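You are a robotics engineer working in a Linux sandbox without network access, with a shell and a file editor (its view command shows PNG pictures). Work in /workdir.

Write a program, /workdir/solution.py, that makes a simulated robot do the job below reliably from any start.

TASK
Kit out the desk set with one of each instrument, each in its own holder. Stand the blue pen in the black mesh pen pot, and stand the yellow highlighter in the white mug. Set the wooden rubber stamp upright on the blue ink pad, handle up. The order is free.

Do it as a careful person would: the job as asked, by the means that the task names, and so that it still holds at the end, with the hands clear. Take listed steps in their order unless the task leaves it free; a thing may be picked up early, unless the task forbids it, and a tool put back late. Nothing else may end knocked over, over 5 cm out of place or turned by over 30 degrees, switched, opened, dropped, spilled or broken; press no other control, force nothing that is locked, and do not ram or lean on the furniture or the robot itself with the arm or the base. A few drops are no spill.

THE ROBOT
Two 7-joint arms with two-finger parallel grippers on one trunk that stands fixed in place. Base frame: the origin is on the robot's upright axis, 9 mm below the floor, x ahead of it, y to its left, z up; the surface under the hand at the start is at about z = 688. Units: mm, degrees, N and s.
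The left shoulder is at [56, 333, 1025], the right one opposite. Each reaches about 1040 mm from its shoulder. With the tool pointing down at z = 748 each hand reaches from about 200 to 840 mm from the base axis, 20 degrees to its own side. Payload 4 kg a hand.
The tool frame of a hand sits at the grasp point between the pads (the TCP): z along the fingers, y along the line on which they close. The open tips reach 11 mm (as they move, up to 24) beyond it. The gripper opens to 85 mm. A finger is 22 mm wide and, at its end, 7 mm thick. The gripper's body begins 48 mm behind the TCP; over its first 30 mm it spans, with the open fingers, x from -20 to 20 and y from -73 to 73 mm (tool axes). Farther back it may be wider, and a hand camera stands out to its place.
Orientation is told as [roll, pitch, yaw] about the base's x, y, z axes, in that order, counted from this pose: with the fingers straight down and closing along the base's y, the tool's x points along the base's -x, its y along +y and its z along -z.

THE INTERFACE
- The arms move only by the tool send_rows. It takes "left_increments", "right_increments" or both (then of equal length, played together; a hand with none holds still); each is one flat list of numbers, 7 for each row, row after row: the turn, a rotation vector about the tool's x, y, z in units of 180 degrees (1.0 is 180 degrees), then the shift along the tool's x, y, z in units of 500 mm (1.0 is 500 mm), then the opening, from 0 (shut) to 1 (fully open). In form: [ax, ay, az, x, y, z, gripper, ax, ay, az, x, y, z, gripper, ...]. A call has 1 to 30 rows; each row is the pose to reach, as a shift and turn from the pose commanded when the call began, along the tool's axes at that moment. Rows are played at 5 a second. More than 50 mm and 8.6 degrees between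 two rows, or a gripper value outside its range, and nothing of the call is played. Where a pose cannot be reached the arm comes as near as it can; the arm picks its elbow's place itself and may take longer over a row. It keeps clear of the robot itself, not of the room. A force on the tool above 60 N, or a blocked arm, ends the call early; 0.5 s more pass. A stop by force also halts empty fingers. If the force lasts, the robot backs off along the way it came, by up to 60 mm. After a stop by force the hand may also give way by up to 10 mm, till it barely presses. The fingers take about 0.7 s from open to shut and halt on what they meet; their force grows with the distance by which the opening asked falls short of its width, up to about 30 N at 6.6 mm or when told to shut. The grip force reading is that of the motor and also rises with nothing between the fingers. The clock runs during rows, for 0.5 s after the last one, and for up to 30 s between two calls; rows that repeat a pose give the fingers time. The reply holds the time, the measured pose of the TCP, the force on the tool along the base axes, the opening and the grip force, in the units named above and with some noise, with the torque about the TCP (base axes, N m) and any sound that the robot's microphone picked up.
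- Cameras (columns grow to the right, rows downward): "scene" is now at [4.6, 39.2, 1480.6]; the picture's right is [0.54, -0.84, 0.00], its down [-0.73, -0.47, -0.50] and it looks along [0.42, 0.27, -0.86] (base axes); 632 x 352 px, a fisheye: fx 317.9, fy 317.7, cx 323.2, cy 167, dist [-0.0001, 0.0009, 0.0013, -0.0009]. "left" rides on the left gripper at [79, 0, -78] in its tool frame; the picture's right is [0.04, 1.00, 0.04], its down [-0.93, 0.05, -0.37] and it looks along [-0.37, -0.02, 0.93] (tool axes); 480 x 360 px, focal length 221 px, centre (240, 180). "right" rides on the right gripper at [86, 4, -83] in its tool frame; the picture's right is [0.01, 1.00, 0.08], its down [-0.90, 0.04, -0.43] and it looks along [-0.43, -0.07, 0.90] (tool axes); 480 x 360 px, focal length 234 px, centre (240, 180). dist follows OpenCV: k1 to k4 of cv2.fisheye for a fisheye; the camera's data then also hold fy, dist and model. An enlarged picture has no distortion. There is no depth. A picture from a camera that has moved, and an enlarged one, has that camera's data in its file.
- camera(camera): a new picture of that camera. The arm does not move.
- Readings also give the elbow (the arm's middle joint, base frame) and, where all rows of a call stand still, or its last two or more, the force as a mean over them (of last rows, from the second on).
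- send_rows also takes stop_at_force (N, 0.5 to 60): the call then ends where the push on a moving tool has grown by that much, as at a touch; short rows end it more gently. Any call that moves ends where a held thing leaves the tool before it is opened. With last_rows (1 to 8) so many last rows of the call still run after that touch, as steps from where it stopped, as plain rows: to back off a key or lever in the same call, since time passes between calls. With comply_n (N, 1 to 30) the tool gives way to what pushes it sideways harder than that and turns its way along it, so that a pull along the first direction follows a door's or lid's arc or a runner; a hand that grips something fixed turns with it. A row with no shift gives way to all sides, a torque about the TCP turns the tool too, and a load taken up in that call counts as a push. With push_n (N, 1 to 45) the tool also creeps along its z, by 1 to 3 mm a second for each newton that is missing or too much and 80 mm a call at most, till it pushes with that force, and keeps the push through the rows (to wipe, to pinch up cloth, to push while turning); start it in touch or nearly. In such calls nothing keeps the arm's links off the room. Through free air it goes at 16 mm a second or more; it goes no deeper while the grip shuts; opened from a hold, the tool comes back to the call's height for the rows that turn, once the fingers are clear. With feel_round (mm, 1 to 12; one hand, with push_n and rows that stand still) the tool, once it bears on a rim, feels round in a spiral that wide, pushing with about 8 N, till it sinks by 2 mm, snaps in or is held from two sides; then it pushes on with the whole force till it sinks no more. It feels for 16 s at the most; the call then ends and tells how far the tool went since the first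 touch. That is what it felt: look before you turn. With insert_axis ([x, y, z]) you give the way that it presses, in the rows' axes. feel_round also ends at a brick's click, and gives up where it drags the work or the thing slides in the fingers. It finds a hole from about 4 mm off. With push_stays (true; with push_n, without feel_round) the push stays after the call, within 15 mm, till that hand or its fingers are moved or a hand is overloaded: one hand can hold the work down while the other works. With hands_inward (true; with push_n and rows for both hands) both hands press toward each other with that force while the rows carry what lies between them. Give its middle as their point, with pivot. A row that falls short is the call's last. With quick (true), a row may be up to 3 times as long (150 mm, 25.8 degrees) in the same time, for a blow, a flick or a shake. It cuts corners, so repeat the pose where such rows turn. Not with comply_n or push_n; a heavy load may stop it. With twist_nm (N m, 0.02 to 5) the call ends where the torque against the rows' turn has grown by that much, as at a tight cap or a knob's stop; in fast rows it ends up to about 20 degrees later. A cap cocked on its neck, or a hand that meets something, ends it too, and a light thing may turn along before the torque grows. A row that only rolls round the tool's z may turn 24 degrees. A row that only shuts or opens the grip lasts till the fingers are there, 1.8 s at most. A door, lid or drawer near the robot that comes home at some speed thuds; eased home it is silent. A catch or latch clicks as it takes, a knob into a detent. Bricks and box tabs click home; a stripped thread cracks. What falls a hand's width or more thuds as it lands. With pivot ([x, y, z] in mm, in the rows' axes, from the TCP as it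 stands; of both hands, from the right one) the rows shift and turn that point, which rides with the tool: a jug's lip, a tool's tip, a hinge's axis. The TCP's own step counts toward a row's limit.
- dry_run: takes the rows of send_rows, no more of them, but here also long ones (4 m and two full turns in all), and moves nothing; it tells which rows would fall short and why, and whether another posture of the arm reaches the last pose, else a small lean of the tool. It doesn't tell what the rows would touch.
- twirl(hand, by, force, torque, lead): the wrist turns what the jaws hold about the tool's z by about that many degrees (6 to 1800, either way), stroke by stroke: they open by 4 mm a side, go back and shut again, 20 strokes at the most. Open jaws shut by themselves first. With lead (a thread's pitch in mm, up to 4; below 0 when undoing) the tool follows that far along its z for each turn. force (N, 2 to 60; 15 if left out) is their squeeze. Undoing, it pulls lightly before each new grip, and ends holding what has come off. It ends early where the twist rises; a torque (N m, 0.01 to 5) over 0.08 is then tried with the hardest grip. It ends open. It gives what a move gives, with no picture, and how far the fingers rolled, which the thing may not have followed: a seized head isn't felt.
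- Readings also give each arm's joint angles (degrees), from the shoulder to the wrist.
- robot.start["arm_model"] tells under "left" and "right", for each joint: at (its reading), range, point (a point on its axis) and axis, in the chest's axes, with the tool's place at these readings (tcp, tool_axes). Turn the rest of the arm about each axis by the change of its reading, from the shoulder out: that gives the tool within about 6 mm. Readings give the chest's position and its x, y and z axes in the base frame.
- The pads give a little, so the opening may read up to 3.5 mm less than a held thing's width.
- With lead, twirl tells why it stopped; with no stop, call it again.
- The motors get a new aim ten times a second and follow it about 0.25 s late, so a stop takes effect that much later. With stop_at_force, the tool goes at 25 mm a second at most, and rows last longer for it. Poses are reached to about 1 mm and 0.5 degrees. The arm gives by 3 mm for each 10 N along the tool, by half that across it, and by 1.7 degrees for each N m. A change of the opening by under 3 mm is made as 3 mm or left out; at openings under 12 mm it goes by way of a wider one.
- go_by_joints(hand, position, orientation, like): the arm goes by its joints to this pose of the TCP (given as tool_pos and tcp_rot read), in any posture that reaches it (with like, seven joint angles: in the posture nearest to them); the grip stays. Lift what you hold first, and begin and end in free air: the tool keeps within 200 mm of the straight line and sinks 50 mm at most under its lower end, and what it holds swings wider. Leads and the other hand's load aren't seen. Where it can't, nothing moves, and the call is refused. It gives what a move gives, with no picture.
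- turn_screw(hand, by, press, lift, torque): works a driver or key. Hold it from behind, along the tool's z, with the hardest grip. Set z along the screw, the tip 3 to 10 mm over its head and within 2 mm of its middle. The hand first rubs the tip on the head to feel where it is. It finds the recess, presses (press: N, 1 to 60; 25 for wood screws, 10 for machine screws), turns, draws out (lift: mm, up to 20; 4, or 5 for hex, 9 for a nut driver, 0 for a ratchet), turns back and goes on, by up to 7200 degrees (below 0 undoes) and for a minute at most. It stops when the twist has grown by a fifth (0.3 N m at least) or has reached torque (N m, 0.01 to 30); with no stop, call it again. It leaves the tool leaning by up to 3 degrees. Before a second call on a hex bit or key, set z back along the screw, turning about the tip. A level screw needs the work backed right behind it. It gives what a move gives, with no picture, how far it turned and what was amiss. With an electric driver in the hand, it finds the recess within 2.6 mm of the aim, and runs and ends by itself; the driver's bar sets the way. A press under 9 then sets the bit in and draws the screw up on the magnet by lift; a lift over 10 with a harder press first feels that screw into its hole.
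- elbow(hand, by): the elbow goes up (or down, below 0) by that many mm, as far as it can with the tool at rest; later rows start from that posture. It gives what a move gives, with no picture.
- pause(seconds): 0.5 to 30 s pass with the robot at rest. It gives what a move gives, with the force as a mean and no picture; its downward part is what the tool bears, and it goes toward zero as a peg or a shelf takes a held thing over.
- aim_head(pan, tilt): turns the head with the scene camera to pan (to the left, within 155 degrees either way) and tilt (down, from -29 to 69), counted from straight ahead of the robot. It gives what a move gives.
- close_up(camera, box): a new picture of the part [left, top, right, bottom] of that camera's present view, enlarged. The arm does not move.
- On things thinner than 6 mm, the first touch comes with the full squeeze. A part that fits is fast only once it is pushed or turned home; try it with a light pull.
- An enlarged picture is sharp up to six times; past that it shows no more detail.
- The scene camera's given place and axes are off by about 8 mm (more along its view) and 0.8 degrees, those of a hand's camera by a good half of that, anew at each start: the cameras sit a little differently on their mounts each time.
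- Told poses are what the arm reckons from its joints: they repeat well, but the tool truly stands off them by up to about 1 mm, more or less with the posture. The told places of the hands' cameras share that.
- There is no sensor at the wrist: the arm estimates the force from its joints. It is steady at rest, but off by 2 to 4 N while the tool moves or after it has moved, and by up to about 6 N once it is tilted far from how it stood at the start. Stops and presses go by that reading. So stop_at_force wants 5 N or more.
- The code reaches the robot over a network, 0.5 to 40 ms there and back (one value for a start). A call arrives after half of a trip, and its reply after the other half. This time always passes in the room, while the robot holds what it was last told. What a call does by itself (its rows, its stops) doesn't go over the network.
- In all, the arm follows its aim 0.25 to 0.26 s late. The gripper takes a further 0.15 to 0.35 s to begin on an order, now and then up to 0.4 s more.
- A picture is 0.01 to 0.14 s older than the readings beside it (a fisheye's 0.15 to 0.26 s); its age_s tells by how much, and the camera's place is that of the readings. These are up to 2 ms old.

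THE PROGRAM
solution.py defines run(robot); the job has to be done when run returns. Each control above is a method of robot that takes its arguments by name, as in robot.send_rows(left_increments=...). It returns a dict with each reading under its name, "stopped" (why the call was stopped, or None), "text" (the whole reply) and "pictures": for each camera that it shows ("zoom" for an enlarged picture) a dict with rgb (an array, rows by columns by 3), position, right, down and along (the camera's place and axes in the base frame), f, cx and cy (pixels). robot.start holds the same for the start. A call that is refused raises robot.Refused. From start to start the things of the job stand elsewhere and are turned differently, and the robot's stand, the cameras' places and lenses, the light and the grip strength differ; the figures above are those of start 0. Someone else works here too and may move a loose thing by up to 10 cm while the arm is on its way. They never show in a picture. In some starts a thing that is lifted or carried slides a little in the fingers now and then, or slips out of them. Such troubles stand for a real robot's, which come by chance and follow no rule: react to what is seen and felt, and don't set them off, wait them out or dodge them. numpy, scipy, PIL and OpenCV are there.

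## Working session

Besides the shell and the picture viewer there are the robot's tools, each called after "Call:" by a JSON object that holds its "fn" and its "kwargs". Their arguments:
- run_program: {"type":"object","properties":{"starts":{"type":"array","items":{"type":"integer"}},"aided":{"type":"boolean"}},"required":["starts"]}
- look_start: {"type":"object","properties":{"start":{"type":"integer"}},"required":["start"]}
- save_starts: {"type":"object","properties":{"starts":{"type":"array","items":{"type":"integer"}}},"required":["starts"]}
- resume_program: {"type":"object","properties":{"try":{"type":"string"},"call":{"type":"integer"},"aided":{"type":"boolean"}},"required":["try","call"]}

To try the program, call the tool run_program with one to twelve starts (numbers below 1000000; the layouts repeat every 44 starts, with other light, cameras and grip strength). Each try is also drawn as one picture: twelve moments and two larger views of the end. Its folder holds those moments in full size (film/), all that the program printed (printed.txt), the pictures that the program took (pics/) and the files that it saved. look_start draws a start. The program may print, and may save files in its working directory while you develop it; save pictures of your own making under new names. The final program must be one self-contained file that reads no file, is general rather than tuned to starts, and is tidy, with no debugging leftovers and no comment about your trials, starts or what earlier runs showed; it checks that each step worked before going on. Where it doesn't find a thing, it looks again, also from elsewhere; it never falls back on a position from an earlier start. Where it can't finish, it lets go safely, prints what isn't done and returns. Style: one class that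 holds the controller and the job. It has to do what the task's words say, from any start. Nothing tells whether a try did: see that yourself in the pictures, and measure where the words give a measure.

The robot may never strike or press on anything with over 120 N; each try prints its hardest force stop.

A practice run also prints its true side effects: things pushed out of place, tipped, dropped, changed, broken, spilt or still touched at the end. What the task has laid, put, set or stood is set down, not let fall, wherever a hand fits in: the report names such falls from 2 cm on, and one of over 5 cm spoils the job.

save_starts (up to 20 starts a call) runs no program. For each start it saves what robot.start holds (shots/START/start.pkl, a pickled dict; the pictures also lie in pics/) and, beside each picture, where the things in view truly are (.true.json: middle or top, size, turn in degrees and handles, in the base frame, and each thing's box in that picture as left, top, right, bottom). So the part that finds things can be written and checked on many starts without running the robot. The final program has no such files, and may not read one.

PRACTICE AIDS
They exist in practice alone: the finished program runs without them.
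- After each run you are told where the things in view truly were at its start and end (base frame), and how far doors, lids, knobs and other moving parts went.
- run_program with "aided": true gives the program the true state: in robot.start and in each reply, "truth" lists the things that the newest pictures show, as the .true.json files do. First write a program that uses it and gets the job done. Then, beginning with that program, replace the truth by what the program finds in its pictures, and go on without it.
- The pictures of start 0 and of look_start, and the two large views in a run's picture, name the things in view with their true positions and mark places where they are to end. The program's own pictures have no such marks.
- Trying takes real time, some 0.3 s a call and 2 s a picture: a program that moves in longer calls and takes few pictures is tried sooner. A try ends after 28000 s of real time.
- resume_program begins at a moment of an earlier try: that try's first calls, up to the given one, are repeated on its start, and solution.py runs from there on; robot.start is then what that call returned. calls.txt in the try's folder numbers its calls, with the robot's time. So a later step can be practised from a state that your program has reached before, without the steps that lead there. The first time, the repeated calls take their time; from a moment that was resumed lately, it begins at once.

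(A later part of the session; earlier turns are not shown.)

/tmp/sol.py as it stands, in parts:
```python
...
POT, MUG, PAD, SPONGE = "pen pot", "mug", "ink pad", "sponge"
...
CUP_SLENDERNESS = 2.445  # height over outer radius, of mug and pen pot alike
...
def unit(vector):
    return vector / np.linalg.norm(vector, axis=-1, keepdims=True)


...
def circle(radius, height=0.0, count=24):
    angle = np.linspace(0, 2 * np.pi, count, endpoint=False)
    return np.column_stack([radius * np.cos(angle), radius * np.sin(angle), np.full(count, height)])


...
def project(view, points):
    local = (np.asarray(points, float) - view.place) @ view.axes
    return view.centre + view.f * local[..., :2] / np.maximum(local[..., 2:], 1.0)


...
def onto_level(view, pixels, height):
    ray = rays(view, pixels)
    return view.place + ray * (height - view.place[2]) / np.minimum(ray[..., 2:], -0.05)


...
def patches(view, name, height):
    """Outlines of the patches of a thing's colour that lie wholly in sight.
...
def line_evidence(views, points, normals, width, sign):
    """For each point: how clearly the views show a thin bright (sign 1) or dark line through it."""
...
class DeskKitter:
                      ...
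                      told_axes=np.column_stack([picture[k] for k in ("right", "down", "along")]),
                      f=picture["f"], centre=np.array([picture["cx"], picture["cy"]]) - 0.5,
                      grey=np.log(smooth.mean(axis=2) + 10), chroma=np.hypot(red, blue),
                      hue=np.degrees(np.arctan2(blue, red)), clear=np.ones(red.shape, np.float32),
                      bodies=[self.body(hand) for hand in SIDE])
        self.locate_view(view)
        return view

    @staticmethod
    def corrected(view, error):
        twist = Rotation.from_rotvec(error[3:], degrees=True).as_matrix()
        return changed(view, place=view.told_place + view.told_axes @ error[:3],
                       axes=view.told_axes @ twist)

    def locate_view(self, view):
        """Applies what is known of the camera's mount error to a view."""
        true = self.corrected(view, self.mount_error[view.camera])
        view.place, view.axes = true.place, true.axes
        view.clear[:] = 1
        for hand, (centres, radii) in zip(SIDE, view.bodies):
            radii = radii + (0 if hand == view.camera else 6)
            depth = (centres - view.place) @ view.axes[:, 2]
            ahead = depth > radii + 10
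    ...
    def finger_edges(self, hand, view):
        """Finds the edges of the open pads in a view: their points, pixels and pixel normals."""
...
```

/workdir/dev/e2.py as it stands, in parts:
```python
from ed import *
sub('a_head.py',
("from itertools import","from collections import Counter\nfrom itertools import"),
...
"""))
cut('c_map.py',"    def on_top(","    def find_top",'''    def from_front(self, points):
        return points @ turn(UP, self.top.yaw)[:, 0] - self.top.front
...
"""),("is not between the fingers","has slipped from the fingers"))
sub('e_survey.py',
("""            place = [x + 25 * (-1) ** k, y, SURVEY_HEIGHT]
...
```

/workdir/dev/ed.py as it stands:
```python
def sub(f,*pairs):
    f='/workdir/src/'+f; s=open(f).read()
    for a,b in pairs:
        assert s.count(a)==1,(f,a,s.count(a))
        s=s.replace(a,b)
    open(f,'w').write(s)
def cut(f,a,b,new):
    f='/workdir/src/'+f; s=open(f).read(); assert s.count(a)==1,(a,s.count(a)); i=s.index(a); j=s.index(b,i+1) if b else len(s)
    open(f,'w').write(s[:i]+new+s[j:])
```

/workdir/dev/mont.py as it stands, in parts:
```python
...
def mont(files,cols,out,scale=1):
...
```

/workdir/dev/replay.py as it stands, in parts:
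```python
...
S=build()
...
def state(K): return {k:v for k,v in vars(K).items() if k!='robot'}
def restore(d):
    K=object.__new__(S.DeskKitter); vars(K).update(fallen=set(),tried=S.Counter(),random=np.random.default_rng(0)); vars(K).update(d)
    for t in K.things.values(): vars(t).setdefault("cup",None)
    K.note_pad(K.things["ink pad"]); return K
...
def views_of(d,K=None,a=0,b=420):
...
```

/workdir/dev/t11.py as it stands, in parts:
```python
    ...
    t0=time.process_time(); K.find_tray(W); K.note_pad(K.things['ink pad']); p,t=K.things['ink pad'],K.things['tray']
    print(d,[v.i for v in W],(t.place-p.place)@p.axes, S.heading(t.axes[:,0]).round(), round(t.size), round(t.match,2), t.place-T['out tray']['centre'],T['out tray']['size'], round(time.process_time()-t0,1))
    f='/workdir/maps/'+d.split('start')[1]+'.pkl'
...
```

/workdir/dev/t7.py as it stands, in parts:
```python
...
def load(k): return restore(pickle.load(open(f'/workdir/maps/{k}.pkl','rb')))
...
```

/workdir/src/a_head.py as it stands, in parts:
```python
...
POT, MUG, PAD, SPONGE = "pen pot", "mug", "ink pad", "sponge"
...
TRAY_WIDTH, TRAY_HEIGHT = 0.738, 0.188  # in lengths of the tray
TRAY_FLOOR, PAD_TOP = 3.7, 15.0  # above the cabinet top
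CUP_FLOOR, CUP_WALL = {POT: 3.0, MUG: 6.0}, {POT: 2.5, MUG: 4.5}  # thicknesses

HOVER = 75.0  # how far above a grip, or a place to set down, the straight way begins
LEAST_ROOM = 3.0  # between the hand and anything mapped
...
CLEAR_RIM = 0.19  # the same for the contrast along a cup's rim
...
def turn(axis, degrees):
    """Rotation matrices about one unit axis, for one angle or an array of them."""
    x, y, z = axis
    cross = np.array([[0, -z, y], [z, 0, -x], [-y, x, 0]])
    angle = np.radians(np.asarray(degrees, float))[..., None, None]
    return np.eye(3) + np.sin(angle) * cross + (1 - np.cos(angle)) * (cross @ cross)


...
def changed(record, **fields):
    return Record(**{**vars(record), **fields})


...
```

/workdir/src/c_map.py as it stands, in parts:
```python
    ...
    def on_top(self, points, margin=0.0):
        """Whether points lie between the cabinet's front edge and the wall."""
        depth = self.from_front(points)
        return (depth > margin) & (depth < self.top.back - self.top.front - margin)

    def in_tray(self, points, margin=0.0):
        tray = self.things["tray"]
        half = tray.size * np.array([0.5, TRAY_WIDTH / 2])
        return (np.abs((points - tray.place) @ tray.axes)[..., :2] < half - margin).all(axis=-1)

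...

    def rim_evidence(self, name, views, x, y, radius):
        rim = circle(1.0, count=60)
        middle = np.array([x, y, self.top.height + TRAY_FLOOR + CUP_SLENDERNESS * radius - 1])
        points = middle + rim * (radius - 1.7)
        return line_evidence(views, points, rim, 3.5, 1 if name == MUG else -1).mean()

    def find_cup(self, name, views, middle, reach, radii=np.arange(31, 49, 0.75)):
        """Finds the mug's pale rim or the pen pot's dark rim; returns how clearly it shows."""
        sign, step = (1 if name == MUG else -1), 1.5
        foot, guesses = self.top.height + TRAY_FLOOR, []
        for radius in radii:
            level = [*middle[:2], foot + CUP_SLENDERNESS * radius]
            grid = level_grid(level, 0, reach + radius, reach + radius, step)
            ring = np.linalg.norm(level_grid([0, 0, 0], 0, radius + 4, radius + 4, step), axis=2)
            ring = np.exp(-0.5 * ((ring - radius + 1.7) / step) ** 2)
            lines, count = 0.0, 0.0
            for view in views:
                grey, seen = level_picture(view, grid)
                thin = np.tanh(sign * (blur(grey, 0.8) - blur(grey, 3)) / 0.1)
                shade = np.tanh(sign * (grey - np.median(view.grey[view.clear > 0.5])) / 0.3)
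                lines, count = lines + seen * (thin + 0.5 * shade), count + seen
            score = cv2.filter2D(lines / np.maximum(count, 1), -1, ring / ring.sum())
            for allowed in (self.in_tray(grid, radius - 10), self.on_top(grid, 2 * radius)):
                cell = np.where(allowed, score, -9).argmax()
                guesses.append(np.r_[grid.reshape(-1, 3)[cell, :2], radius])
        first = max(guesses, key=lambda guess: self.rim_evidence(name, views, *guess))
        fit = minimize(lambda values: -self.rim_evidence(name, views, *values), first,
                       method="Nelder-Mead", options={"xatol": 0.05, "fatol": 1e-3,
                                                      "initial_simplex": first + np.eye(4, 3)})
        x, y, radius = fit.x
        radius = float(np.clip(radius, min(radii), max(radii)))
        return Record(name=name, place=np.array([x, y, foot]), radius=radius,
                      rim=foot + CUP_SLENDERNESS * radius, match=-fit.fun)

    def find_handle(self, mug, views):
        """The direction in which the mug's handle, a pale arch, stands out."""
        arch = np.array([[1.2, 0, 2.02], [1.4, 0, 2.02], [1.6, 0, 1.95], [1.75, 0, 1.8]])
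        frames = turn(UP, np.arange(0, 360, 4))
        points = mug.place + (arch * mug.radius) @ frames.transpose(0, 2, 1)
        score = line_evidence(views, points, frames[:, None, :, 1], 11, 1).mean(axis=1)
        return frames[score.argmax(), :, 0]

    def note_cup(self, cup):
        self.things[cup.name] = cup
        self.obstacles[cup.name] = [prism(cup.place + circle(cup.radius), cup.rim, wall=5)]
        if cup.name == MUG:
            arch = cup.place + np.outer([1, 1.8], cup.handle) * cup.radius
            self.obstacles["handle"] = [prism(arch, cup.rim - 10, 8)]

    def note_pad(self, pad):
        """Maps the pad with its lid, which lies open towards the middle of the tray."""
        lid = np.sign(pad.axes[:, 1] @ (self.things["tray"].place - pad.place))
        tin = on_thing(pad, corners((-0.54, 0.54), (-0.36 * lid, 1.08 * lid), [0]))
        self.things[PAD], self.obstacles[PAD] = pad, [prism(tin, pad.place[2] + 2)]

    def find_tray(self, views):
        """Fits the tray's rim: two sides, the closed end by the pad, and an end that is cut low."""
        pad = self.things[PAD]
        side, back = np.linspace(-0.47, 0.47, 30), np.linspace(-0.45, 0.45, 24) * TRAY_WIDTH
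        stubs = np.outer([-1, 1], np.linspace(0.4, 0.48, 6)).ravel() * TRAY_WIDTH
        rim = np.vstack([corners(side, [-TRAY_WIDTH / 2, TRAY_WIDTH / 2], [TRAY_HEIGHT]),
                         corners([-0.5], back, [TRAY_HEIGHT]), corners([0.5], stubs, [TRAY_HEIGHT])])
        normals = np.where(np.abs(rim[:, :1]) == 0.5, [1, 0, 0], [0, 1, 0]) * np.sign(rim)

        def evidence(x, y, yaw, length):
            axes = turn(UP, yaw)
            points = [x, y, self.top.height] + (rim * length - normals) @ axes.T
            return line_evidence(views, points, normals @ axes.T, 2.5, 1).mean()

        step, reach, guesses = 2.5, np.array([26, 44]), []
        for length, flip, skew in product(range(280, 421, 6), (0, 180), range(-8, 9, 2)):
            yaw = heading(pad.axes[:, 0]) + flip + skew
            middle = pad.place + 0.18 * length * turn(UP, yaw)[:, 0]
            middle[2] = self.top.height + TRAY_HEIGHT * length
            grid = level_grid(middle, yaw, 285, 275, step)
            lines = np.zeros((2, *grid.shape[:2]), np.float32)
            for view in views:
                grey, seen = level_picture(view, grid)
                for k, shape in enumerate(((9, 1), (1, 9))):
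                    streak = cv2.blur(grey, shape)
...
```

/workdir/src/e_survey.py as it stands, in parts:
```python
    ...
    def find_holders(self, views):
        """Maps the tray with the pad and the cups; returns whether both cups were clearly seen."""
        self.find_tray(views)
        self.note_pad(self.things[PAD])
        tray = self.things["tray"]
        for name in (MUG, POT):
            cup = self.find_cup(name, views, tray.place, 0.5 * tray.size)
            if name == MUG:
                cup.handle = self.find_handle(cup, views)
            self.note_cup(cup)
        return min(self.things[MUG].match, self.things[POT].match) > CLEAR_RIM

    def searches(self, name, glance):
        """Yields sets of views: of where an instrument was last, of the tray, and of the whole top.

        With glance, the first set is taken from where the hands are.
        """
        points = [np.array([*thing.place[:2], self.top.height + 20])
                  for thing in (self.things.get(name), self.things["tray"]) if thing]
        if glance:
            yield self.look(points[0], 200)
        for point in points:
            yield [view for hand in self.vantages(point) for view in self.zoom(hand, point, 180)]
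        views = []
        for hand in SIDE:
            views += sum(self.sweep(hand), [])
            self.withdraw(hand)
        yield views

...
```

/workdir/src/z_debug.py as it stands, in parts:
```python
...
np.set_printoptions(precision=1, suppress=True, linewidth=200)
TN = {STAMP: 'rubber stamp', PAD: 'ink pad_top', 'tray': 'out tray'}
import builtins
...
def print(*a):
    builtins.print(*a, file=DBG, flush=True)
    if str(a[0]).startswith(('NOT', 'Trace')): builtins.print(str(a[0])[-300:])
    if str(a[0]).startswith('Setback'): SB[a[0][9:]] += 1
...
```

View /workdir/dev/m1.png

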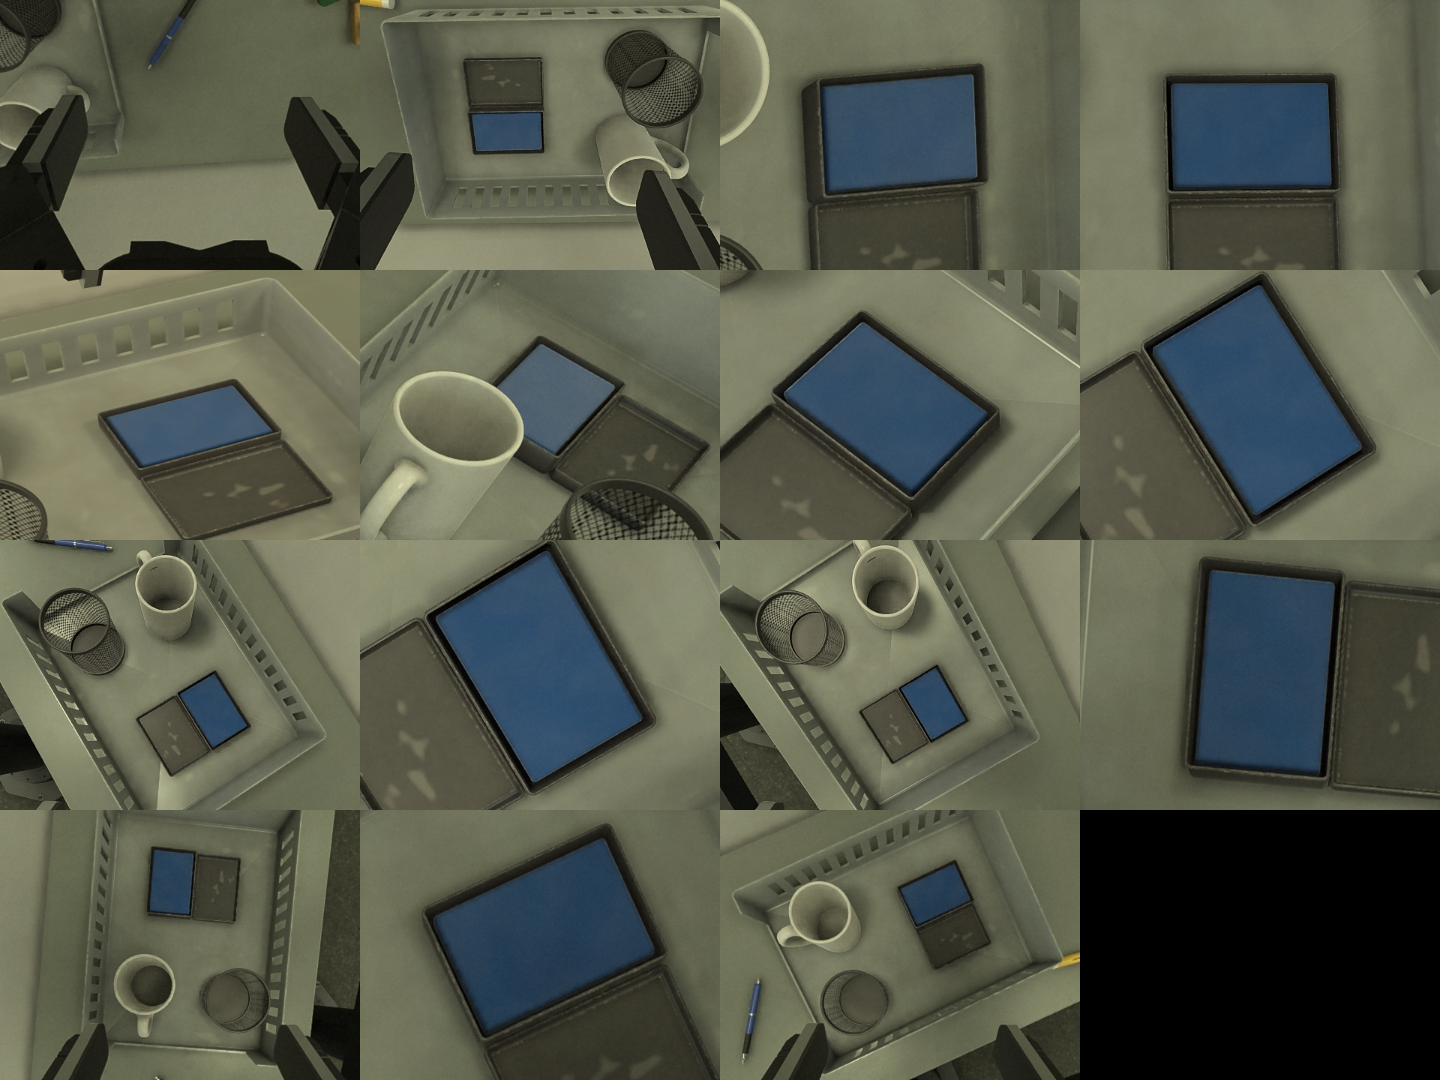

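```bash
cd /workdir/dev && cat > t12.py <<'E'
from replay import *
out=[]
for d in sys.argv[1:]:
    K,V=views_of(d,a=0,b=2)
    ME=K.mount_error; K.mount_error={k:np.zeros(6) for k in ME}
    for v in V:
        K.readings=v.readings; K.locate_view(v); e=K.finger_edges(v.camera,v)
        im=cv2.resize(cv2.convertScaleAbs(v.rgb[...,::-1],alpha=2),None,fx=1.5,fy=1.5)
        c=K.corrected(v,ME[v.camera])
        for p in S.project(v,e.points): cv2.circle(im,tuple(np.round((p+.5)*1.5-.5).astype(int)),1,(255,0,0),-1)
        for p in S.project(c,e.points): cv2.circle(im,tuple(np.round((p+.5)*1.5-.5).astype(int)),2,(0,255,0),-1)
        for p in e.pixels: cv2.circle(im,tuple(np.round((p+.5)*1.5-.5).astype(int)),1,(0,0,255),-1)
        print(d,v.camera,len(e.points),ME[v.camera],K.arms[v.camera].camera, np.sum((S.project(c,e.points)-e.pixels)*e.normals,1).round(0)); out.append(im)
mont(out,2,'/workdir/dev/m1.png')
E
python3 t12.py 016_start11 016_start13
```

```text
016_start11 left 60 [-2.5  3.1 -5.3 -0.  -0.4  0.3] [ 77.4  -3.8 -80.6] [ 2.  2.  2.  2.  2.  2.  2.  1.  1.  1.  0. -0. -0.  0. -1. -0.  0.  0. -0.  0.  0.  0.  0.  1. -1. -1. -1. -1. -1. -1.  2.  2.  1.  2.  2.  2.  1.  1.  1.  1.  0. -0. -0. -0. -0. -0. -0. -0. -0.
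 -0.  1.  1.  1.  1.  1.  0.  0.  0.  0.  0.]
016_start11 right 55 [ 5.1 -0.6  8.9  0.  -0.3  0.6] [ 83.9  -5.  -80.2] [ 2.  2.  2.  2.  2.  2.  2.  2.  0. -1. -1. -1. -1. -1. -1. -1. -1. -1.  0.  0.  1.  1. -0. -0. -1. -1. -1. -1.  0.  0.  1.  1.  0.  0.  0. -0. -1. -1. -1. -1. -1. -1. -0. -0. -0.  2.  2.  3.  3.
  1.  1.  2.  2.  2.  1.]
016_start13 left 60 [ 0.4 -2.5 -0.4 -0.3  0.4 -0.1] [ 79.3  -3.9 -78.1] [ 2.  1.  2.  1.  1.  1.  1.  1.  1.  1. -0. -0. -0. -1. -1. -1. -1. -1. -1. -1.  0.  0.  1.  1.  0. -0. -0. -0. -0. -0.  2.  2.  2.  2.  2.  2.  2.  2.  2.  2.  0. -0. -1. -0. -0. -0. -1. -0. -0.
 -0.  1.  1.  1.  1.  0.  0.  0.  0.  0.  0.]
016_start13 right 60 [-3.5 -5.4  2.8 -0.4  0.2  0.2] [ 83.   -1.7 -83.4] [ 1.  1.  1.  1.  1.  1.  1.  1.  1.  1. -0. -1. -0. -1. -0. -1. -1. -1. -1. -0.  1.  1.  1.  1.  1.  0.  0.  0.  0.  0.  2.  2.  1.  2.  1.  2.  1.  1.  1.  2. -0. -1. -1. -1. -1. -1. -1. -1. -1.
 -1.  1.  1.  1.  1.  0.  0.  0.  0.  0. -0.]
```

View /workdir/dev/m1.png

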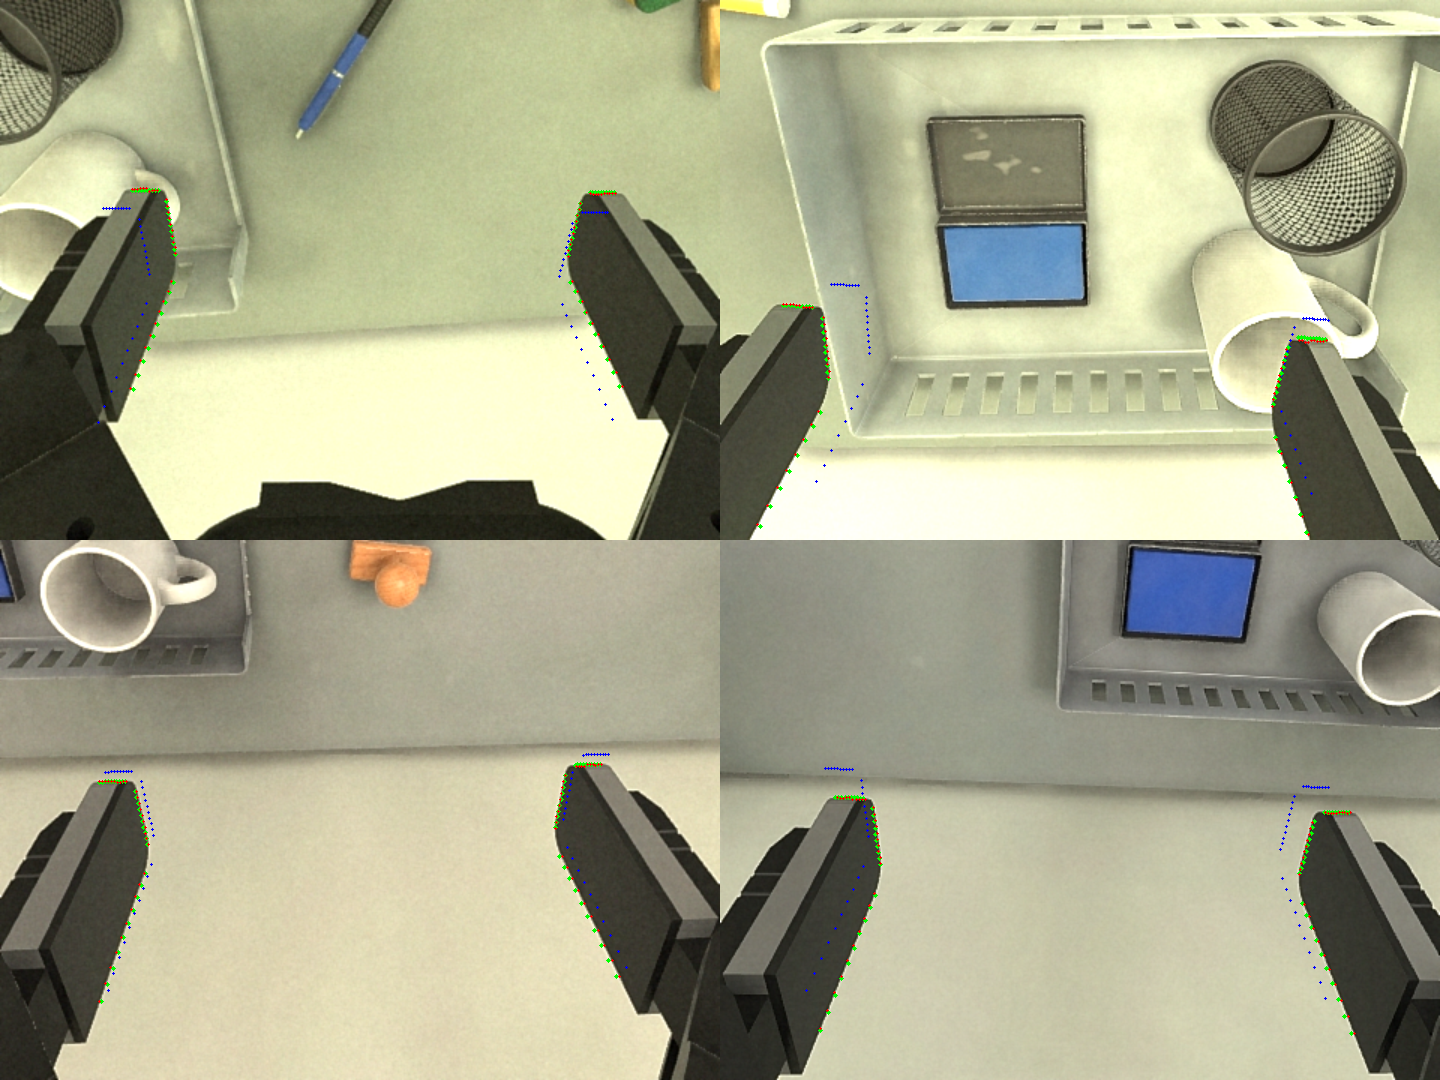

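```bash
cd /workdir && for d in runs/01[56]_*; do echo -n "$d "; grep -m1 'survey(' $d/dbg.txt | sed 's/.*ink pad/ /' ; done; cd dev; python3 - <<'E'
from replay import *
K,V=views_of('016_start11',a=0,b=123)
T=V[-1].T
print(T['ink pad_top'],T['out tray'],K.top)
P=[v for v in V if not v.plain and v.f>1000]
pad=K.things['ink pad']
for v in P:
    for l in S.patches(v,S.PAD,pad.place[2]):
        for z in (pad.place[2],T['ink pad_top']['top'][2]):
            w=S.onto_level(v,l,z); q=(w-pad.place)@pad.axes
            print(v.i,v.camera,round(z),q.min(0)[:2],q.max(0)[:2],S.unit(pad.place-v.place)@pad.axes*10,end=' | ')
        print()
E
```

```text
runs/015_start1   [571.9 -65.4 712. ] yaw 81 zz 1.00 sz 98 m 0.00 ERR [ 0.9  0.6 -3. ] dyaw 0 tilt None
runs/015_start2   [ 608.  -152.8  794.7] yaw 94 zz 1.00 sz 110 m 0.00 ERR [-2.   0.2 -1.3] dyaw 0 tilt None
runs/015_start3   [ 469.3 -456.4  775.4] yaw 68 zz 1.00 sz 114 m 0.00 ERR [-0.7 -1.4 -4.6] dyaw -0 tilt None
runs/015_start4   [ 683.9 -171.2  777.5] yaw 83 zz 1.00 sz 105 m 0.00 ERR [-0.1 -0.2 -2.5] dyaw 0 tilt None
runs/015_start5   [ 517.8 -114.5  718. ] yaw 99 zz 1.00 sz 95 m 0.00 ERR [-0.2  0.5 -2. ] dyaw -0 tilt None
runs/015_start6   [ 584.8 -170.8  703.5] yaw 90 zz 1.00 sz 92 m 0.00 ERR [-0.2  0.2 -2.5] dyaw -0 tilt None
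runs/015_start7   [457.5 -86.9 694.5] yaw 91 zz 1.00 sz 90 m 0.00 ERR [ 0.5  2.1 -2.5] dyaw 0 tilt None
runs/015_start8   [549.9  -5.  692.4] yaw 92 zz 1.00 sz 90 m 0.00 ERR [ 0.9 -0.  -2.6] dyaw -0 tilt None
runs/016_start10   [ 518.  -214.7  785.3] yaw 87 zz 1.00 sz 114 m 0.00 ERR [-1.   0.3 -2.7] dyaw 1 tilt None
runs/016_start11   [ 601.  -207.7  810.5] yaw 96 zz 1.00 sz 100 m 0.00 ERR [-2.   0.3 -0.5] dyaw 0 tilt None
runs/016_start12   [756.4 -43.3 683.2] yaw 96 zz 1.00 sz 94 m 0.00 ERR [-1.6 -0.3  1.2] dyaw 0 tilt None
runs/016_start13   [ 480.7 -140.6  771.1] yaw 89 zz 1.00 sz 98 m 0.00 ERR [-0.3  0.4 -1.9] dyaw -1 tilt None
runs/016_start14   [562.6 -26.  781.4] yaw 93 zz 1.00 sz 107 m 0.00 ERR [-0.4  1.  -2.6] dyaw 1 tilt None
runs/016_start15   [563.3 -78.9 781.4] yaw 88 zz 1.00 sz 109 m 0.00 ERR [-0.7  0.1 -1.6] dyaw 0 tilt None
runs/016_start16   [ 472.  -203.3  721.8] yaw 83 zz 1.00 sz 95 m 0.00 ERR [-0.  -0.3 -1.2] dyaw 0 tilt None
runs/016_start17   [ 534.4 -218.4  801.8] yaw 91 zz 1.00 sz 104 m 0.00 ERR [ 1.4  0.6 -3.2] dyaw -0 tilt None
runs/016_start18   [ 505.1 -169.1  778.4] yaw 92 zz 1.00 sz 105 m 0.00 ERR [ 0.1 -1.1 -2.6] dyaw 0 tilt None
runs/016_start19   [587.4 -25.1 760.6] yaw 105 zz 1.00 sz 98 m 0.00 ERR [-0.6 -0.1 -1.4] dyaw -0 tilt None
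runs/016_start7   [457.4 -87.3 694.6] yaw 91 zz 1.00 sz 90 m 0.00 ERR [ 0.4  1.7 -2.4] dyaw 0 tilt None
runs/016_start9   [ 504.6 -282.5  779.4] yaw 88 zz 1.00 sz 112 m 0.00 ERR [-0.4  0.5 -0.6] dyaw -0 tilt None
{'name': 'ink pad', 'top': [603.0, -208.0, 811.0], 'size': [95.0, 61.0], 'yaw': 96.0} {'name': 'out tray', 'centre': [556.0, -132.0, 827.0], 'size': [291.0, 394.0, 74.0], 'yaw': -174.0, 'tilt': 0, 'foot_top_z': [790.0, 864.0]} namespace(height=np.float64(795.5437025787842), yaw=np.float64(5.0), front=np.float64(312.0), back=np.float64(800.0))
19 left 811 [-49.3 -32.1] [50.4 33.8] [-6.  -2.  -7.7] | 19 left 811 [-48.9 -32. ] [50.7 33.9] [-6.  -2.  -7.7] | 
20 right 811 [-49.4 -33.7] [50.2 33. ] [-1.4 -3.  -9.4] | 20 right 811 [-49.2 -33.5] [50.2 33.1] [-1.4 -3.  -9.4] | 
23 scene 811 [-49.3 -32.6] [49.3 32.6] [-2.7 -6.  -7.5] | 23 scene 811 [-49.2 -32.2] [49.5 33. ] [-2.7 -6.  -7.5] | 
62 left 811 [-50.3 -34.3] [48.  30.7] [-8.1 -0.9 -5.7] | 62 left 811 [-49.7 -34.2] [48.6 30.7] [-8.1 -0.9 -5.7] | 
101 right 811 [-50.4 -32.8] [50.4 33.6] [ 4.5 -2.7 -8.5] | 101 right 811 [-50.6 -32.6] [50.1 33.7] [ 4.5 -2.7 -8.5] | 
104 right 811 [-49.7 -32.6] [50.4 32.7] [ 0.3 -1.9 -9.8] | 104 right 811 [-49.6 -32.5] [50.3 32.8] [ 0.3 -1.9 -9.8] | 
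107 right 811 [-50.3 -35.1] [49.  30.8] [-1.6 -0.5 -9.9] | 107 right 811 [-50.1 -35. ] [49.  30.8] [-1.6 -0.5 -9.9] | 
114 left 811 [-49.5 -32.9] [50.8 32.9] [-4.  -0.6 -9.2] | 114 left 811 [-49.3 -32.8] [50.9 32.9] [-4.  -0.6 -9.2] | 
119 left 811 [-50.5 -32.8] [49.2 33.3] [-2.7 -2.7 -9.3] | 119 left 811 [-50.3 -32.6] [49.3 33.4] [-2.7 -2.7 -9.3] | 
```

```bash
cd /workdir && ls shots | head -50 | tr '\n' ' '; python3 - <<'E'
import json,glob,numpy as np
R=[]
for k in range(32):
    T={}
    for f in glob.glob(f'shots/{k}/pics/*.true.json'):
        d=json.load(open(f)); d=d if isinstance(d,list) else d.get('things',d)
        for t in d: T[t['name']+('_top' if 'top' in t else '')]=t
    try:
        z=T['out tray']['foot_top_z'][0]
        print(k,z,'tray',T['out tray']['size'],'padtop',T['ink pad_top']['top'][2]-z,T['ink pad_top']['size'],'tin',T['ink pad']['size'],np.array(T['ink pad']['foot_top_z'])-z,'mug',T['mug']['size'],T['mug']['foot_top_z'][0]-z,'pot',T['pen pot']['size'])
    except Exception as e: print(k,'?',e)
E
```

```text
0 1 10 11 12 13 14 15 16 17 18 19 2 20 21 22 23 24 25 26 27 28 29 3 30 31 4 44 45 47 48 5 6 7 8 89 9 92 0 688.0 tray [236.0, 320.0, 60.0] padtop 16.0 [89.0, 53.0] tin [102.0, 130.0, 14.0] [ 3. 18.] mug [110.0, 74.0, 90.0] 3.0 pot [71.0, 71.0, 87.0]
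1 698.0 tray [254.0, 344.0, 65.0] padtop 17.0 [93.0, 53.0] tin [106.0, 130.0, 15.0] [ 4. 19.] mug [113.0, 76.0, 93.0] 4.0 pot [81.0, 81.0, 99.0]
2 775.0 tray [278.0, 377.0, 71.0] padtop 21.0 [102.0, 62.0] tin [117.0, 154.0, 18.0] [ 5. 23.] mug [123.0, 83.0, 101.0] 5.0 pot [84.0, 84.0, 102.0]
3 762.0 tray [268.0, 363.0, 68.0] padtop 18.0 [107.0, 62.0] tin [123.0, 153.0, 16.0] [ 4. 20.] mug [119.0, 80.0, 98.0] 4.0 pot [85.0, 85.0, 105.0]
4 ? 'out tray'
5 703.0 tray [263.0, 356.0, 67.0] padtop 17.0 [89.0, 54.0] tin [102.0, 132.0, 14.0] [ 5. 19.] mug [115.0, 77.0, 94.0] 5.0 pot [76.0, 76.0, 93.0]
6 689.0 tray [236.0, 319.0, 60.0] padtop 17.0 [86.0, 53.0] tin [98.0, 130.0, 15.0] [ 4. 18.] mug [105.0, 71.0, 86.0] 4.0 pot [76.0, 76.0, 93.0]
7 ? 'out tray'
8 ? 'out tray'
9 762.0 tray [281.0, 381.0, 72.0] padtop 18.0 [105.0, 59.0] tin [120.0, 145.0, 16.0] [ 5. 20.] mug [124.0, 83.0, 102.0] 5.0 pot [90.0, 90.0, 110.0]
10 769.0 tray [270.0, 365.0, 69.0] padtop 19.0 [107.0, 61.0] tin [123.0, 150.0, 16.0] [ 4. 21.] mug [122.0, 82.0, 100.0] 4.0 pot [80.0, 80.0, 98.0]
11 790.0 tray [291.0, 394.0, 74.0] padtop 21.0 [95.0, 61.0] tin [109.0, 151.0, 18.0] [ 4. 23.] mug [117.0, 79.0, 96.0] 4.0 pot [84.0, 84.0, 103.0]
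12 ? 'out tray'
13 754.0 tray [251.0, 339.0, 64.0] padtop 19.0 [92.0, 64.0] tin [105.0, 158.0, 17.0] [ 4. 21.] mug [110.0, 74.0, 90.0] 4.0 pot [79.0, 79.0, 97.0]
14 765.0 tray [249.0, 337.0, 63.0] padtop 19.0 [100.0, 56.0] tin [115.0, 139.0, 18.0] [ 4. 21.] mug [114.0, 77.0, 93.0] 4.0 pot [85.0, 85.0, 105.0]
15 765.0 tray [261.0, 353.0, 66.0] padtop 18.0 [102.0, 62.0] tin [117.0, 154.0, 16.0] [ 5. 20.] mug [132.0, 89.0, 108.0] 5.0 pot [81.0, 81.0, 99.0]
16 706.0 tray [263.0, 356.0, 67.0] padtop 17.0 [90.0, 56.0] tin [103.0, 138.0, 14.0] [ 4. 19.] mug [103.0, 70.0, 85.0] 4.0 pot [82.0, 82.0, 100.0]
17 786.0 tray [276.0, 373.0, 70.0] padtop 19.0 [97.0, 60.0] tin [111.0, 149.0, 17.0] [ 5. 21.] mug [123.0, 83.0, 101.0] 5.0 pot [83.0, 83.0, 102.0]
18 761.0 tray [267.0, 362.0, 68.0] padtop 20.0 [98.0, 58.0] tin [113.0, 143.0, 18.0] [ 5. 22.] mug [117.0, 79.0, 96.0] 5.0 pot [89.0, 89.0, 109.0]
19 743.0 tray [261.0, 353.0, 67.0] padtop 19.0 [93.0, 58.0] tin [107.0, 144.0, 17.0] [ 4. 21.] mug [118.0, 80.0, 97.0] 4.0 pot [86.0, 86.0, 105.0]
20 701.0 tray [249.0, 337.0, 64.0] padtop 17.0 [89.0, 55.0] tin [102.0, 135.0, 15.0] [ 4. 19.] mug [115.0, 78.0, 95.0] 4.0 pot [75.0, 75.0, 92.0]
21 705.0 tray [261.0, 353.0, 67.0] padtop 16.0 [91.0, 55.0] tin [104.0, 137.0, 14.0] [ 4. 18.] mug [113.0, 76.0, 93.0] 4.0 pot [82.0, 82.0, 101.0]
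22 768.0 tray [258.0, 349.0, 66.0] padtop 17.0 [93.0, 66.0] tin [107.0, 164.0, 16.0] [ 4. 19.] mug [122.0, 82.0, 100.0] 4.0 pot [86.0, 86.0, 105.0]
23 ? 'out tray'
24 785.0 tray [270.0, 365.0, 69.0] padtop 19.0 [101.0, 65.0] tin [116.0, 160.0, 17.0] [ 4. 21.] mug [118.0, 79.0, 96.0] 4.0 pot [91.0, 91.0, 111.0]
25 685.0 tray [232.0, 314.0, 59.0] padtop 16.0 [88.0, 52.0] tin [101.0, 129.0, 14.0] [ 4. 18.] mug [115.0, 77.0, 94.0] 4.0 pot [77.0, 77.0, 95.0]
26 ? 'out tray'
27 702.0 tray [236.0, 319.0, 60.0] padtop 17.0 [87.0, 52.0] tin [99.0, 129.0, 14.0] [ 4. 18.] mug [116.0, 78.0, 95.0] 4.0 pot [82.0, 82.0, 100.0]
28 ? 'out tray'
29 ? 'out tray'
30 704.0 tray [237.0, 321.0, 60.0] padtop 16.0 [92.0, 54.0] tin [105.0, 133.0, 14.0] [ 4. 18.] mug [107.0, 72.0, 88.0] 4.0 pot [81.0, 81.0, 99.0]
31 767.0 tray [250.0, 339.0, 64.0] padtop 19.0 [93.0, 64.0] tin [107.0, 158.0, 17.0] [ 4. 21.] mug [125.0, 84.0, 103.0] 4.0 pot [81.0, 81.0, 99.0]
```

```bash
cd /workdir/dev && cat > mkv.py <<'E'
from replay import *
os.makedirs('/workdir/tv',exist_ok=True)
for d in sys.argv[1:]:
    K,V=views_of(d,a=88,b=124); T=V[-1].T
    W=[v for u,v in zip(V,V[1:]) if not v.plain and not u.plain and v.i==u.i+1 and u.f>900 and v.f<500 and u.camera==v.camera][:4]
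    for v in W: vars(v).pop('readings'); vars(v).pop('T')
    print(d,[v.i for v in W]); pickle.dump((W,T),open('/workdir/tv/'+d.split('start')[1]+'.pkl','wb')); del K,V,W
E
python3 mkv.py 015_start{1,2,3,4,5,6,8} 016_start{7,9,10,11,12,13,14,15,16,17,18,19} | tr '\n' ' '
python3 - <<'E'
from ed import *
cut('c_map.py','    def rim_evidence(','    def find_cup(','''    @staticmethod
    def rim_evidence(name, views, x, y, foot, radius):
        rim = circle(1.0, count=60)
        points = [x, y, foot + CUP_SLENDERNESS * radius - 1] + rim * (radius - 1.7)
        return line_evidence(views, points, rim, 3.5, 1 if name == MUG else -1).mean()

''')
sub('c_map.py',("np.r_[grid.reshape(-1, 3)[cell, :2], radius]","np.r_[grid.reshape(-1, 3)[cell, :2], foot, radius]"),
("first + np.eye(4, 3)})\n        x, y, radius = fit.x","first + np.eye(5, 4)})\n        x, y, foot, radius = fit.x"))
E
cat > t13.py <<'E'
from replay import *
for k in range(1,20):
    K=restore(pickle.load(open(f'/workdir/maps/{k}.pkl','rb'))); W,T=pickle.load(open(f'/workdir/tv/{k}.pkl','rb'))
    z=T['out tray']['foot_top_z'][0]; print(k,'top',round(K.top.height-z,1),end=' ')
    for n in (S.MUG,S.POT):
        c=K.find_cup(n,W,K.things['tray'].place,170); u=T[n]
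        print(n,f"top {c.place[2]-S.TRAY_FLOOR-z:.1f} rim {c.rim-u['foot_top_z'][1]:.1f} r {c.radius-u['size'][1]/2:.1f} m {c.match:.2f}",end=' | ')
    print()
E
python3 t13.py
```

```text
015_start1 [98, 101, 109, 115] 015_start2 [98, 101, 110, 115] 015_start3 [92, 95, 104, 107] 015_start4 [97, 101, 108, 113] 015_start5 [97, 100, 107, 113] 015_start6 [98, 101, 108, 114] 015_start8 [98, 101, 109, 115] 016_start7 [106, 109, 117, 120] 016_start9 [105, 108, 115, 120] 016_start10 [105, 108, 115, 120] 016_start11 [105, 108, 115, 120] 016_start12 [102, 106, 114, 119] 016_start13 [105, 108, 115, 120] 016_start14 [105, 109, 117, 123] 016_start15 [105, 109, 117, 123] 016_start16 [105, 108, 115, 118] 016_start17 [105, 108, 115, 120] 016_start18 [105, 108, 116, 121] 016_start19 [99, 103, 111, 117] 1 top -1.0 mug top -0.1 rim 1.2 r 0.7 m 0.89 | pen pot top -6.1 rim -5.4 r 0.8 m 0.51 | 
2 top 4.7 mug top 0.6 rim 0.7 r 0.4 m 0.88 | pen pot top 5.0 rim 0.8 r -1.4 m 0.45 | 
3 top -1.6 mug top -3.4 rim -1.7 r 0.9 m 0.87 | pen pot top -6.0 rim -6.0 r 0.6 m 0.44 | 
4 top 1.5 mug top -1.2 rim -0.1 r 0.6 m 0.90 | pen pot top -7.2 rim -6.0 r 0.6 m 0.59 | 
5 top 0.0 mug top -0.3 rim 1.0 r 0.6 m 0.92 | pen pot top -7.3 rim -6.3 r 1.0 m 0.63 | 
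6 top -0.5 mug top -0.7 rim 1.3 r 0.6 m 0.92 | pen pot top -6.8 rim -5.6 r 0.6 m 0.63 | 
7 top -1.4 mug top -1.0 rim 0.4 r 0.5 m 0.92 | pen pot top -8.4 rim -6.2 r 0.9 m 0.56 | 
8 top -0.6 mug top -1.5 rim 1.1 r 0.9 m 0.92 | pen pot top -8.4 rim -5.9 r 0.9 m 0.52 | 
9 top 2.4 mug top 1.7 rim 2.1 r 0.5 m 0.89 | pen pot top -2.9 rim -3.8 r 0.2 m 0.57 | 
10 top 1.3 mug top -0.6 rim 0.6 r 0.5 m 0.92 | pen pot top 0.4 rim -2.3 r -0.5 m 0.48 | 
11 top 5.5 mug top -2.0 rim -0.9 r 0.7 m 0.77 | pen pot top -5.0 rim -3.6 r 0.8 m 0.48 | 
12 top 2.2 mug top 1.0 rim 3.1 r 0.5 m 0.88 | pen pot top -2.8 rim -1.5 r 0.3 m 0.47 | 
13 top 2.1 mug top -0.6 rim 0.9 r 0.6 m 0.92 | pen pot top -5.5 rim -5.0 r 0.5 m 0.51 | 
14 top 1.4 mug top -0.4 rim 1.2 r 0.3 m 0.92 | pen pot top -6.1 rim -4.1 r 1.0 m 0.53 | 
15 top 1.4 mug top 1.7 rim 1.2 r -0.0 m 0.88 | pen pot top -3.1 rim -4.2 r 0.1 m 0.50 | 
16 top 0.8 mug top -0.2 rim 1.0 r 0.4 m 0.93 | pen pot top -3.3 rim -3.7 r 0.3 m 0.50 | 
17 top 0.8 mug top 0.1 rim 1.2 r 0.4 m 0.91 | pen pot top -7.2 rim -5.6 r 1.0 m 0.49 | 
18 top 2.4 mug top -3.4 rim -1.9 r 0.5 m 0.87 | pen pot top 2.5 rim -2.5 r -1.4 m 0.35 | 
19 top 2.6 mug top 1.5 rim 2.2 r 0.1 m 0.90 | pen pot top -5.8 rim -5.0 r 0.8 m 0.48 | 
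```

```bash
cd /workdir/dev && python3 - <<'E'
from ed import *
sub('c_map.py',("foot + CUP_SLENDERNESS * radius - 1] + rim","foot + CUP_SLENDERNESS * radius - RIM_LINE[name]] + rim"),
("level = [*middle[:2], foot + CUP_SLENDERNESS * radius]","level = [*middle[:2], foot + CUP_SLENDERNESS * radius - RIM_LINE[name]]"),
('''            for allowed in (self.in_tray(grid, radius - 10), self.on_top(grid, 2 * radius)):
''','''            likely = self.on_top(grid, radius) if name == MUG else self.in_tray(grid, radius - 10)
            for allowed in (likely, self.on_top(grid, 2 * radius)):
'''),
('''        x, y, foot, radius = fit.x
        radius = float(np.clip(radius, min(radii), max(radii)))
        return Record(name=name, place=np.array([x, y, foot]), radius=radius,
''','''        x, y, seen_foot, radius = fit.x
        radius = float(np.clip(radius, min(radii), max(radii)))
        return Record(name=name, place=np.array([x, y, foot]), radius=radius, seen_foot=seen_foot,
'''),("rim * (radius - 1.7)","rim * (radius - 1.2)"),("ring - radius + 1.7","ring - radius + 1.2"))
sub('a_head.py',("TRAY_FLOOR, PAD_TOP = 3.7, 15.0","TRAY_FLOOR, PAD_TOP = 4.2, 16.0"),
("{POT: 2.5, MUG: 4.5}  # thicknesses\n","{POT: 2.5, MUG: 4.5}  # thicknesses\nRIM_LINE = {POT: 5.5, MUG: 0.5}  # how far below its top a cup's rim shows as a line\n"))
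cut('e_survey.py','''        self.find_tray(views)
        self.note_pad''','''    def searches(''','''        pad = self.things[PAD]
        mug = self.find_cup(MUG, views, pad.place, 260)
        if mug.match > 2 * CLEAR_RIM:  # it tells the top's height better than the pad does
            self.top.height += 0.7 * (mug.seen_foot - mug.place[2])
            self.obstacles["cabinet"][0].top = self.top.height
            mug = self.find_cup(MUG, views, mug.place, 8)
        self.find_tray(views)
        tray = self.things["tray"]
        pot = self.find_cup(POT, views, tray.place, 0.5 * tray.size)
        self.note_pad(pad)
        self.note_cup(changed(mug, handle=self.find_handle(mug, views)))
        self.note_cup(pot)
        return min(mug.match / 2, pot.match) > CLEAR_RIM

''')
E
cat > t13.py <<'E'
from replay import *
for k in range(1,20):
    f=f'/workdir/maps/{k}.pkl'
    K=restore(pickle.load(open(f,'rb'))); W,T=pickle.load(open(f'/workdir/tv/{k}.pkl','rb'))
    K.top.height=K.things[S.PAD].place[2]-S.PAD_TOP; t0=time.process_time(); ok=K.find_holders(W)
    z=T['out tray']['foot_top_z'][0]; print(k,ok,f'{time.process_time()-t0:.0f}s top',round(K.top.height-z,1),end=' ')
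    for n in (S.MUG,S.POT):
        c=K.things[n]; u=T[n]
        print(n,(c.place - u['centre'] + S.turn(S.UP, u['yaw'])[:, 0] * (u['size'][0] - u['size'][1]) / 2)[:2],f"rim {c.rim-u['foot_top_z'][1]:.1f} r {c.radius-u['size'][1]/2:.1f} m {c.match:.2f}",end=' | ')
    t=K.things['tray']; print((t.place-T['out tray']['centre'])[:2],round(t.size-T['out tray']['size'][1]),round(t.match,2))
    pickle.dump(state(K),open(f,'wb'))
E
python3 t13.py
```

```text
1 True 6s top -0.4 mug [0.5 1.1] rim 0.1 r 0.2 m 0.89 | pen pot [ 1.5 -0.8] rim -0.4 r 0.3 m 0.51 | [0.9 0.9] 0 0.4
2 True 6s top 1.6 mug [-1.1  1.2] rim 1.1 r -0.1 m 0.88 | pen pot [0.4 0. ] rim 1.8 r 0.1 m 0.56 | [-0.5  0.4] -2 0.37
3 True 6s top -3.0 mug [-0.2  0.8] rim -2.0 r 0.4 m 0.87 | pen pot [ 0.7 -2.5] rim -3.7 r 0.1 m 0.44 | [-0.2 -0.3] 0 0.36
4 True 6s top -0.6 mug [-1.  1.] rim -0.3 r 0.0 m 0.90 | pen pot [-0.1 -1.3] rim -0.1 r 0.1 m 0.59 | [-0.9 -0.3] -2 0.45
5 True 6s top -0.3 mug [-0.2  1.5] rim 0.2 r 0.1 m 0.92 | pen pot [1.5 0.1] rim -0.1 r 0.5 m 0.63 | [-0.2  0.7] -1 0.54
6 True 6s top -0.9 mug [-0.8  0.1] rim 0.3 r 0.1 m 0.92 | pen pot [ 0.4 -0.5] rim -0.5 r 0.1 m 0.63 | [ 0.4 -0. ] 0 0.56
7 True 6s top -1.4 mug [-0.2  1.6] rim -0.7 r -0.0 m 0.92 | pen pot [1.1 0.4] rim 0.1 r 0.4 m 0.56 | [-0.3  0.9] 0 0.54
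8 True 6s top -1.3 mug [0.3 1.1] rim 0.5 r 0.3 m 0.92 | pen pot [1.8 0.2] rim 0.3 r 0.3 m 0.52 | [0.7 5.6] 0 0.37
9 True 7s top 1.7 mug [-0.1  1. ] rim 1.4 r 0.0 m 0.89 | pen pot [ 1.2 -0.6] rim 0.1 r -0.4 m 0.57 | [0.2 0.1] -3 0.43
10 True 7s top -0.1 mug [-0.5  1. ] rim 0.3 r -0.0 m 0.92 | pen pot [ 0.  -0.7] rim 0.1 r 0.5 m 0.62 | [-0.6  0.1] -2 0.51
11 True 7s top 0.0 mug [ 0.9 -0.2] rim 0.3 r 0.2 m 0.77 | pen pot [ 1.4 -1. ] rim 0.5 r 0.2 m 0.48 | [-0.6 -1.1] -1 0.37
12 True 6s top 1.7 mug [-2.4 -0.1] rim 3.0 r 0.0 m 0.88 | pen pot [-0.2 -1. ] rim 2.3 r -0.1 m 0.47 | [-1.5  0.1] -2 0.44
13 True 7s top 0.1 mug [-0.8 -0.2] rim 1.0 r 0.1 m 0.92 | pen pot [ 1.1 -0.9] rim -0.1 r 0.0 m 0.51 | [-0.2  0.1] -1 0.5
14 True 7s top 0.2 mug [-0.1  1.8] rim 1.1 r -0.2 m 0.92 | pen pot [ 1.4 -1. ] rim 1.5 r 0.5 m 0.53 | [-0.4  0.7] -2 0.5
15 True 6s top 1.3 mug [-1.5  0.6] rim 0.1 r -0.5 m 0.88 | pen pot [ 1.3 -0.1] rim -0.5 r -0.4 m 0.50 | [-0.   0.8] -2 0.43
16 True 7s top -0.1 mug [0.1 0.1] rim 0.4 r -0.1 m 0.93 | pen pot [ 1.7 -1.1] rim -1.2 r -0.2 m 0.50 | [ 0.3 -0.5] -1 0.39
17 True 7s top 0.1 mug [-0.3  1.9] rim 0.5 r -0.1 m 0.91 | pen pot [ 2.1 -0.5] rim 0.6 r 0.3 m 0.48 | [0.8 1.2] 0 0.31
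18 True 7s top -1.9 mug [-0.4 -0.1] rim -1.1 r 0.0 m 0.87 | pen pot [ 0.2 -0.8] rim -1.3 r 0.7 m 0.52 | [ 0.  -1.3] 0 0.37
19 True 7s top 1.6 mug [-1.4  0.4] rim 1.5 r -0.4 m 0.90 | pen pot [ 1.  -1.2] rim 1.7 r 0.3 m 0.48 | [-0.7  0.8] -2 0.37
```

```bash
cd /workdir/dev && python3 - <<'E'
from replay import *
k=8
K=restore(pickle.load(open(f'/workdir/maps/{k}.pkl','rb'))); W,T=pickle.load(open(f'/workdir/tv/{k}.pkl','rb'))
m=S.minimize
def mm(f,x,**k):
    r=m(f,x,**k); print(np.array(x),r.x,round(r.fun,2)); return r
S.minimize=mm
K.find_tray(W); print(T['out tray'],K.things[S.PAD].place)
E
```

```text
[515.   -7.7 271.9 328. ] [516.   -6.5 271.9 328.1] -0.3
[518.7 108.8  91.9 304. ] [517.8 106.3  92.  304. ] -0.1
[519.9  69.9  91.9 310. ] [521.1  69.8  91.9 311.4] -0.27
[509.2  94.1  91.9 280. ] [508.9  94.8  91.8 282.5] -0.13
[503.3  44.6  91.9 298. ] [502.8  44.5  92.  300.8] -0.31
[491.9  84.8  91.9 370. ] [492.5  85.6  91.7 374.2] -0.24
[512.7  62.9  91.9 328. ] [513.7  65.6  91.9 328.1] -0.37
[512.6  64.3  91.9 322. ] [511.3  63.4  91.9 322.5] -0.3
{'name': 'out tray', 'centre': [513.0, 60.0, 709.0], 'size': [242.0, 328.0, 62.0], 'yaw': -178.0, 'tilt': 0, 'foot_top_z': [678.0, 740.0]} [549.9  -5.  692.4]
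```

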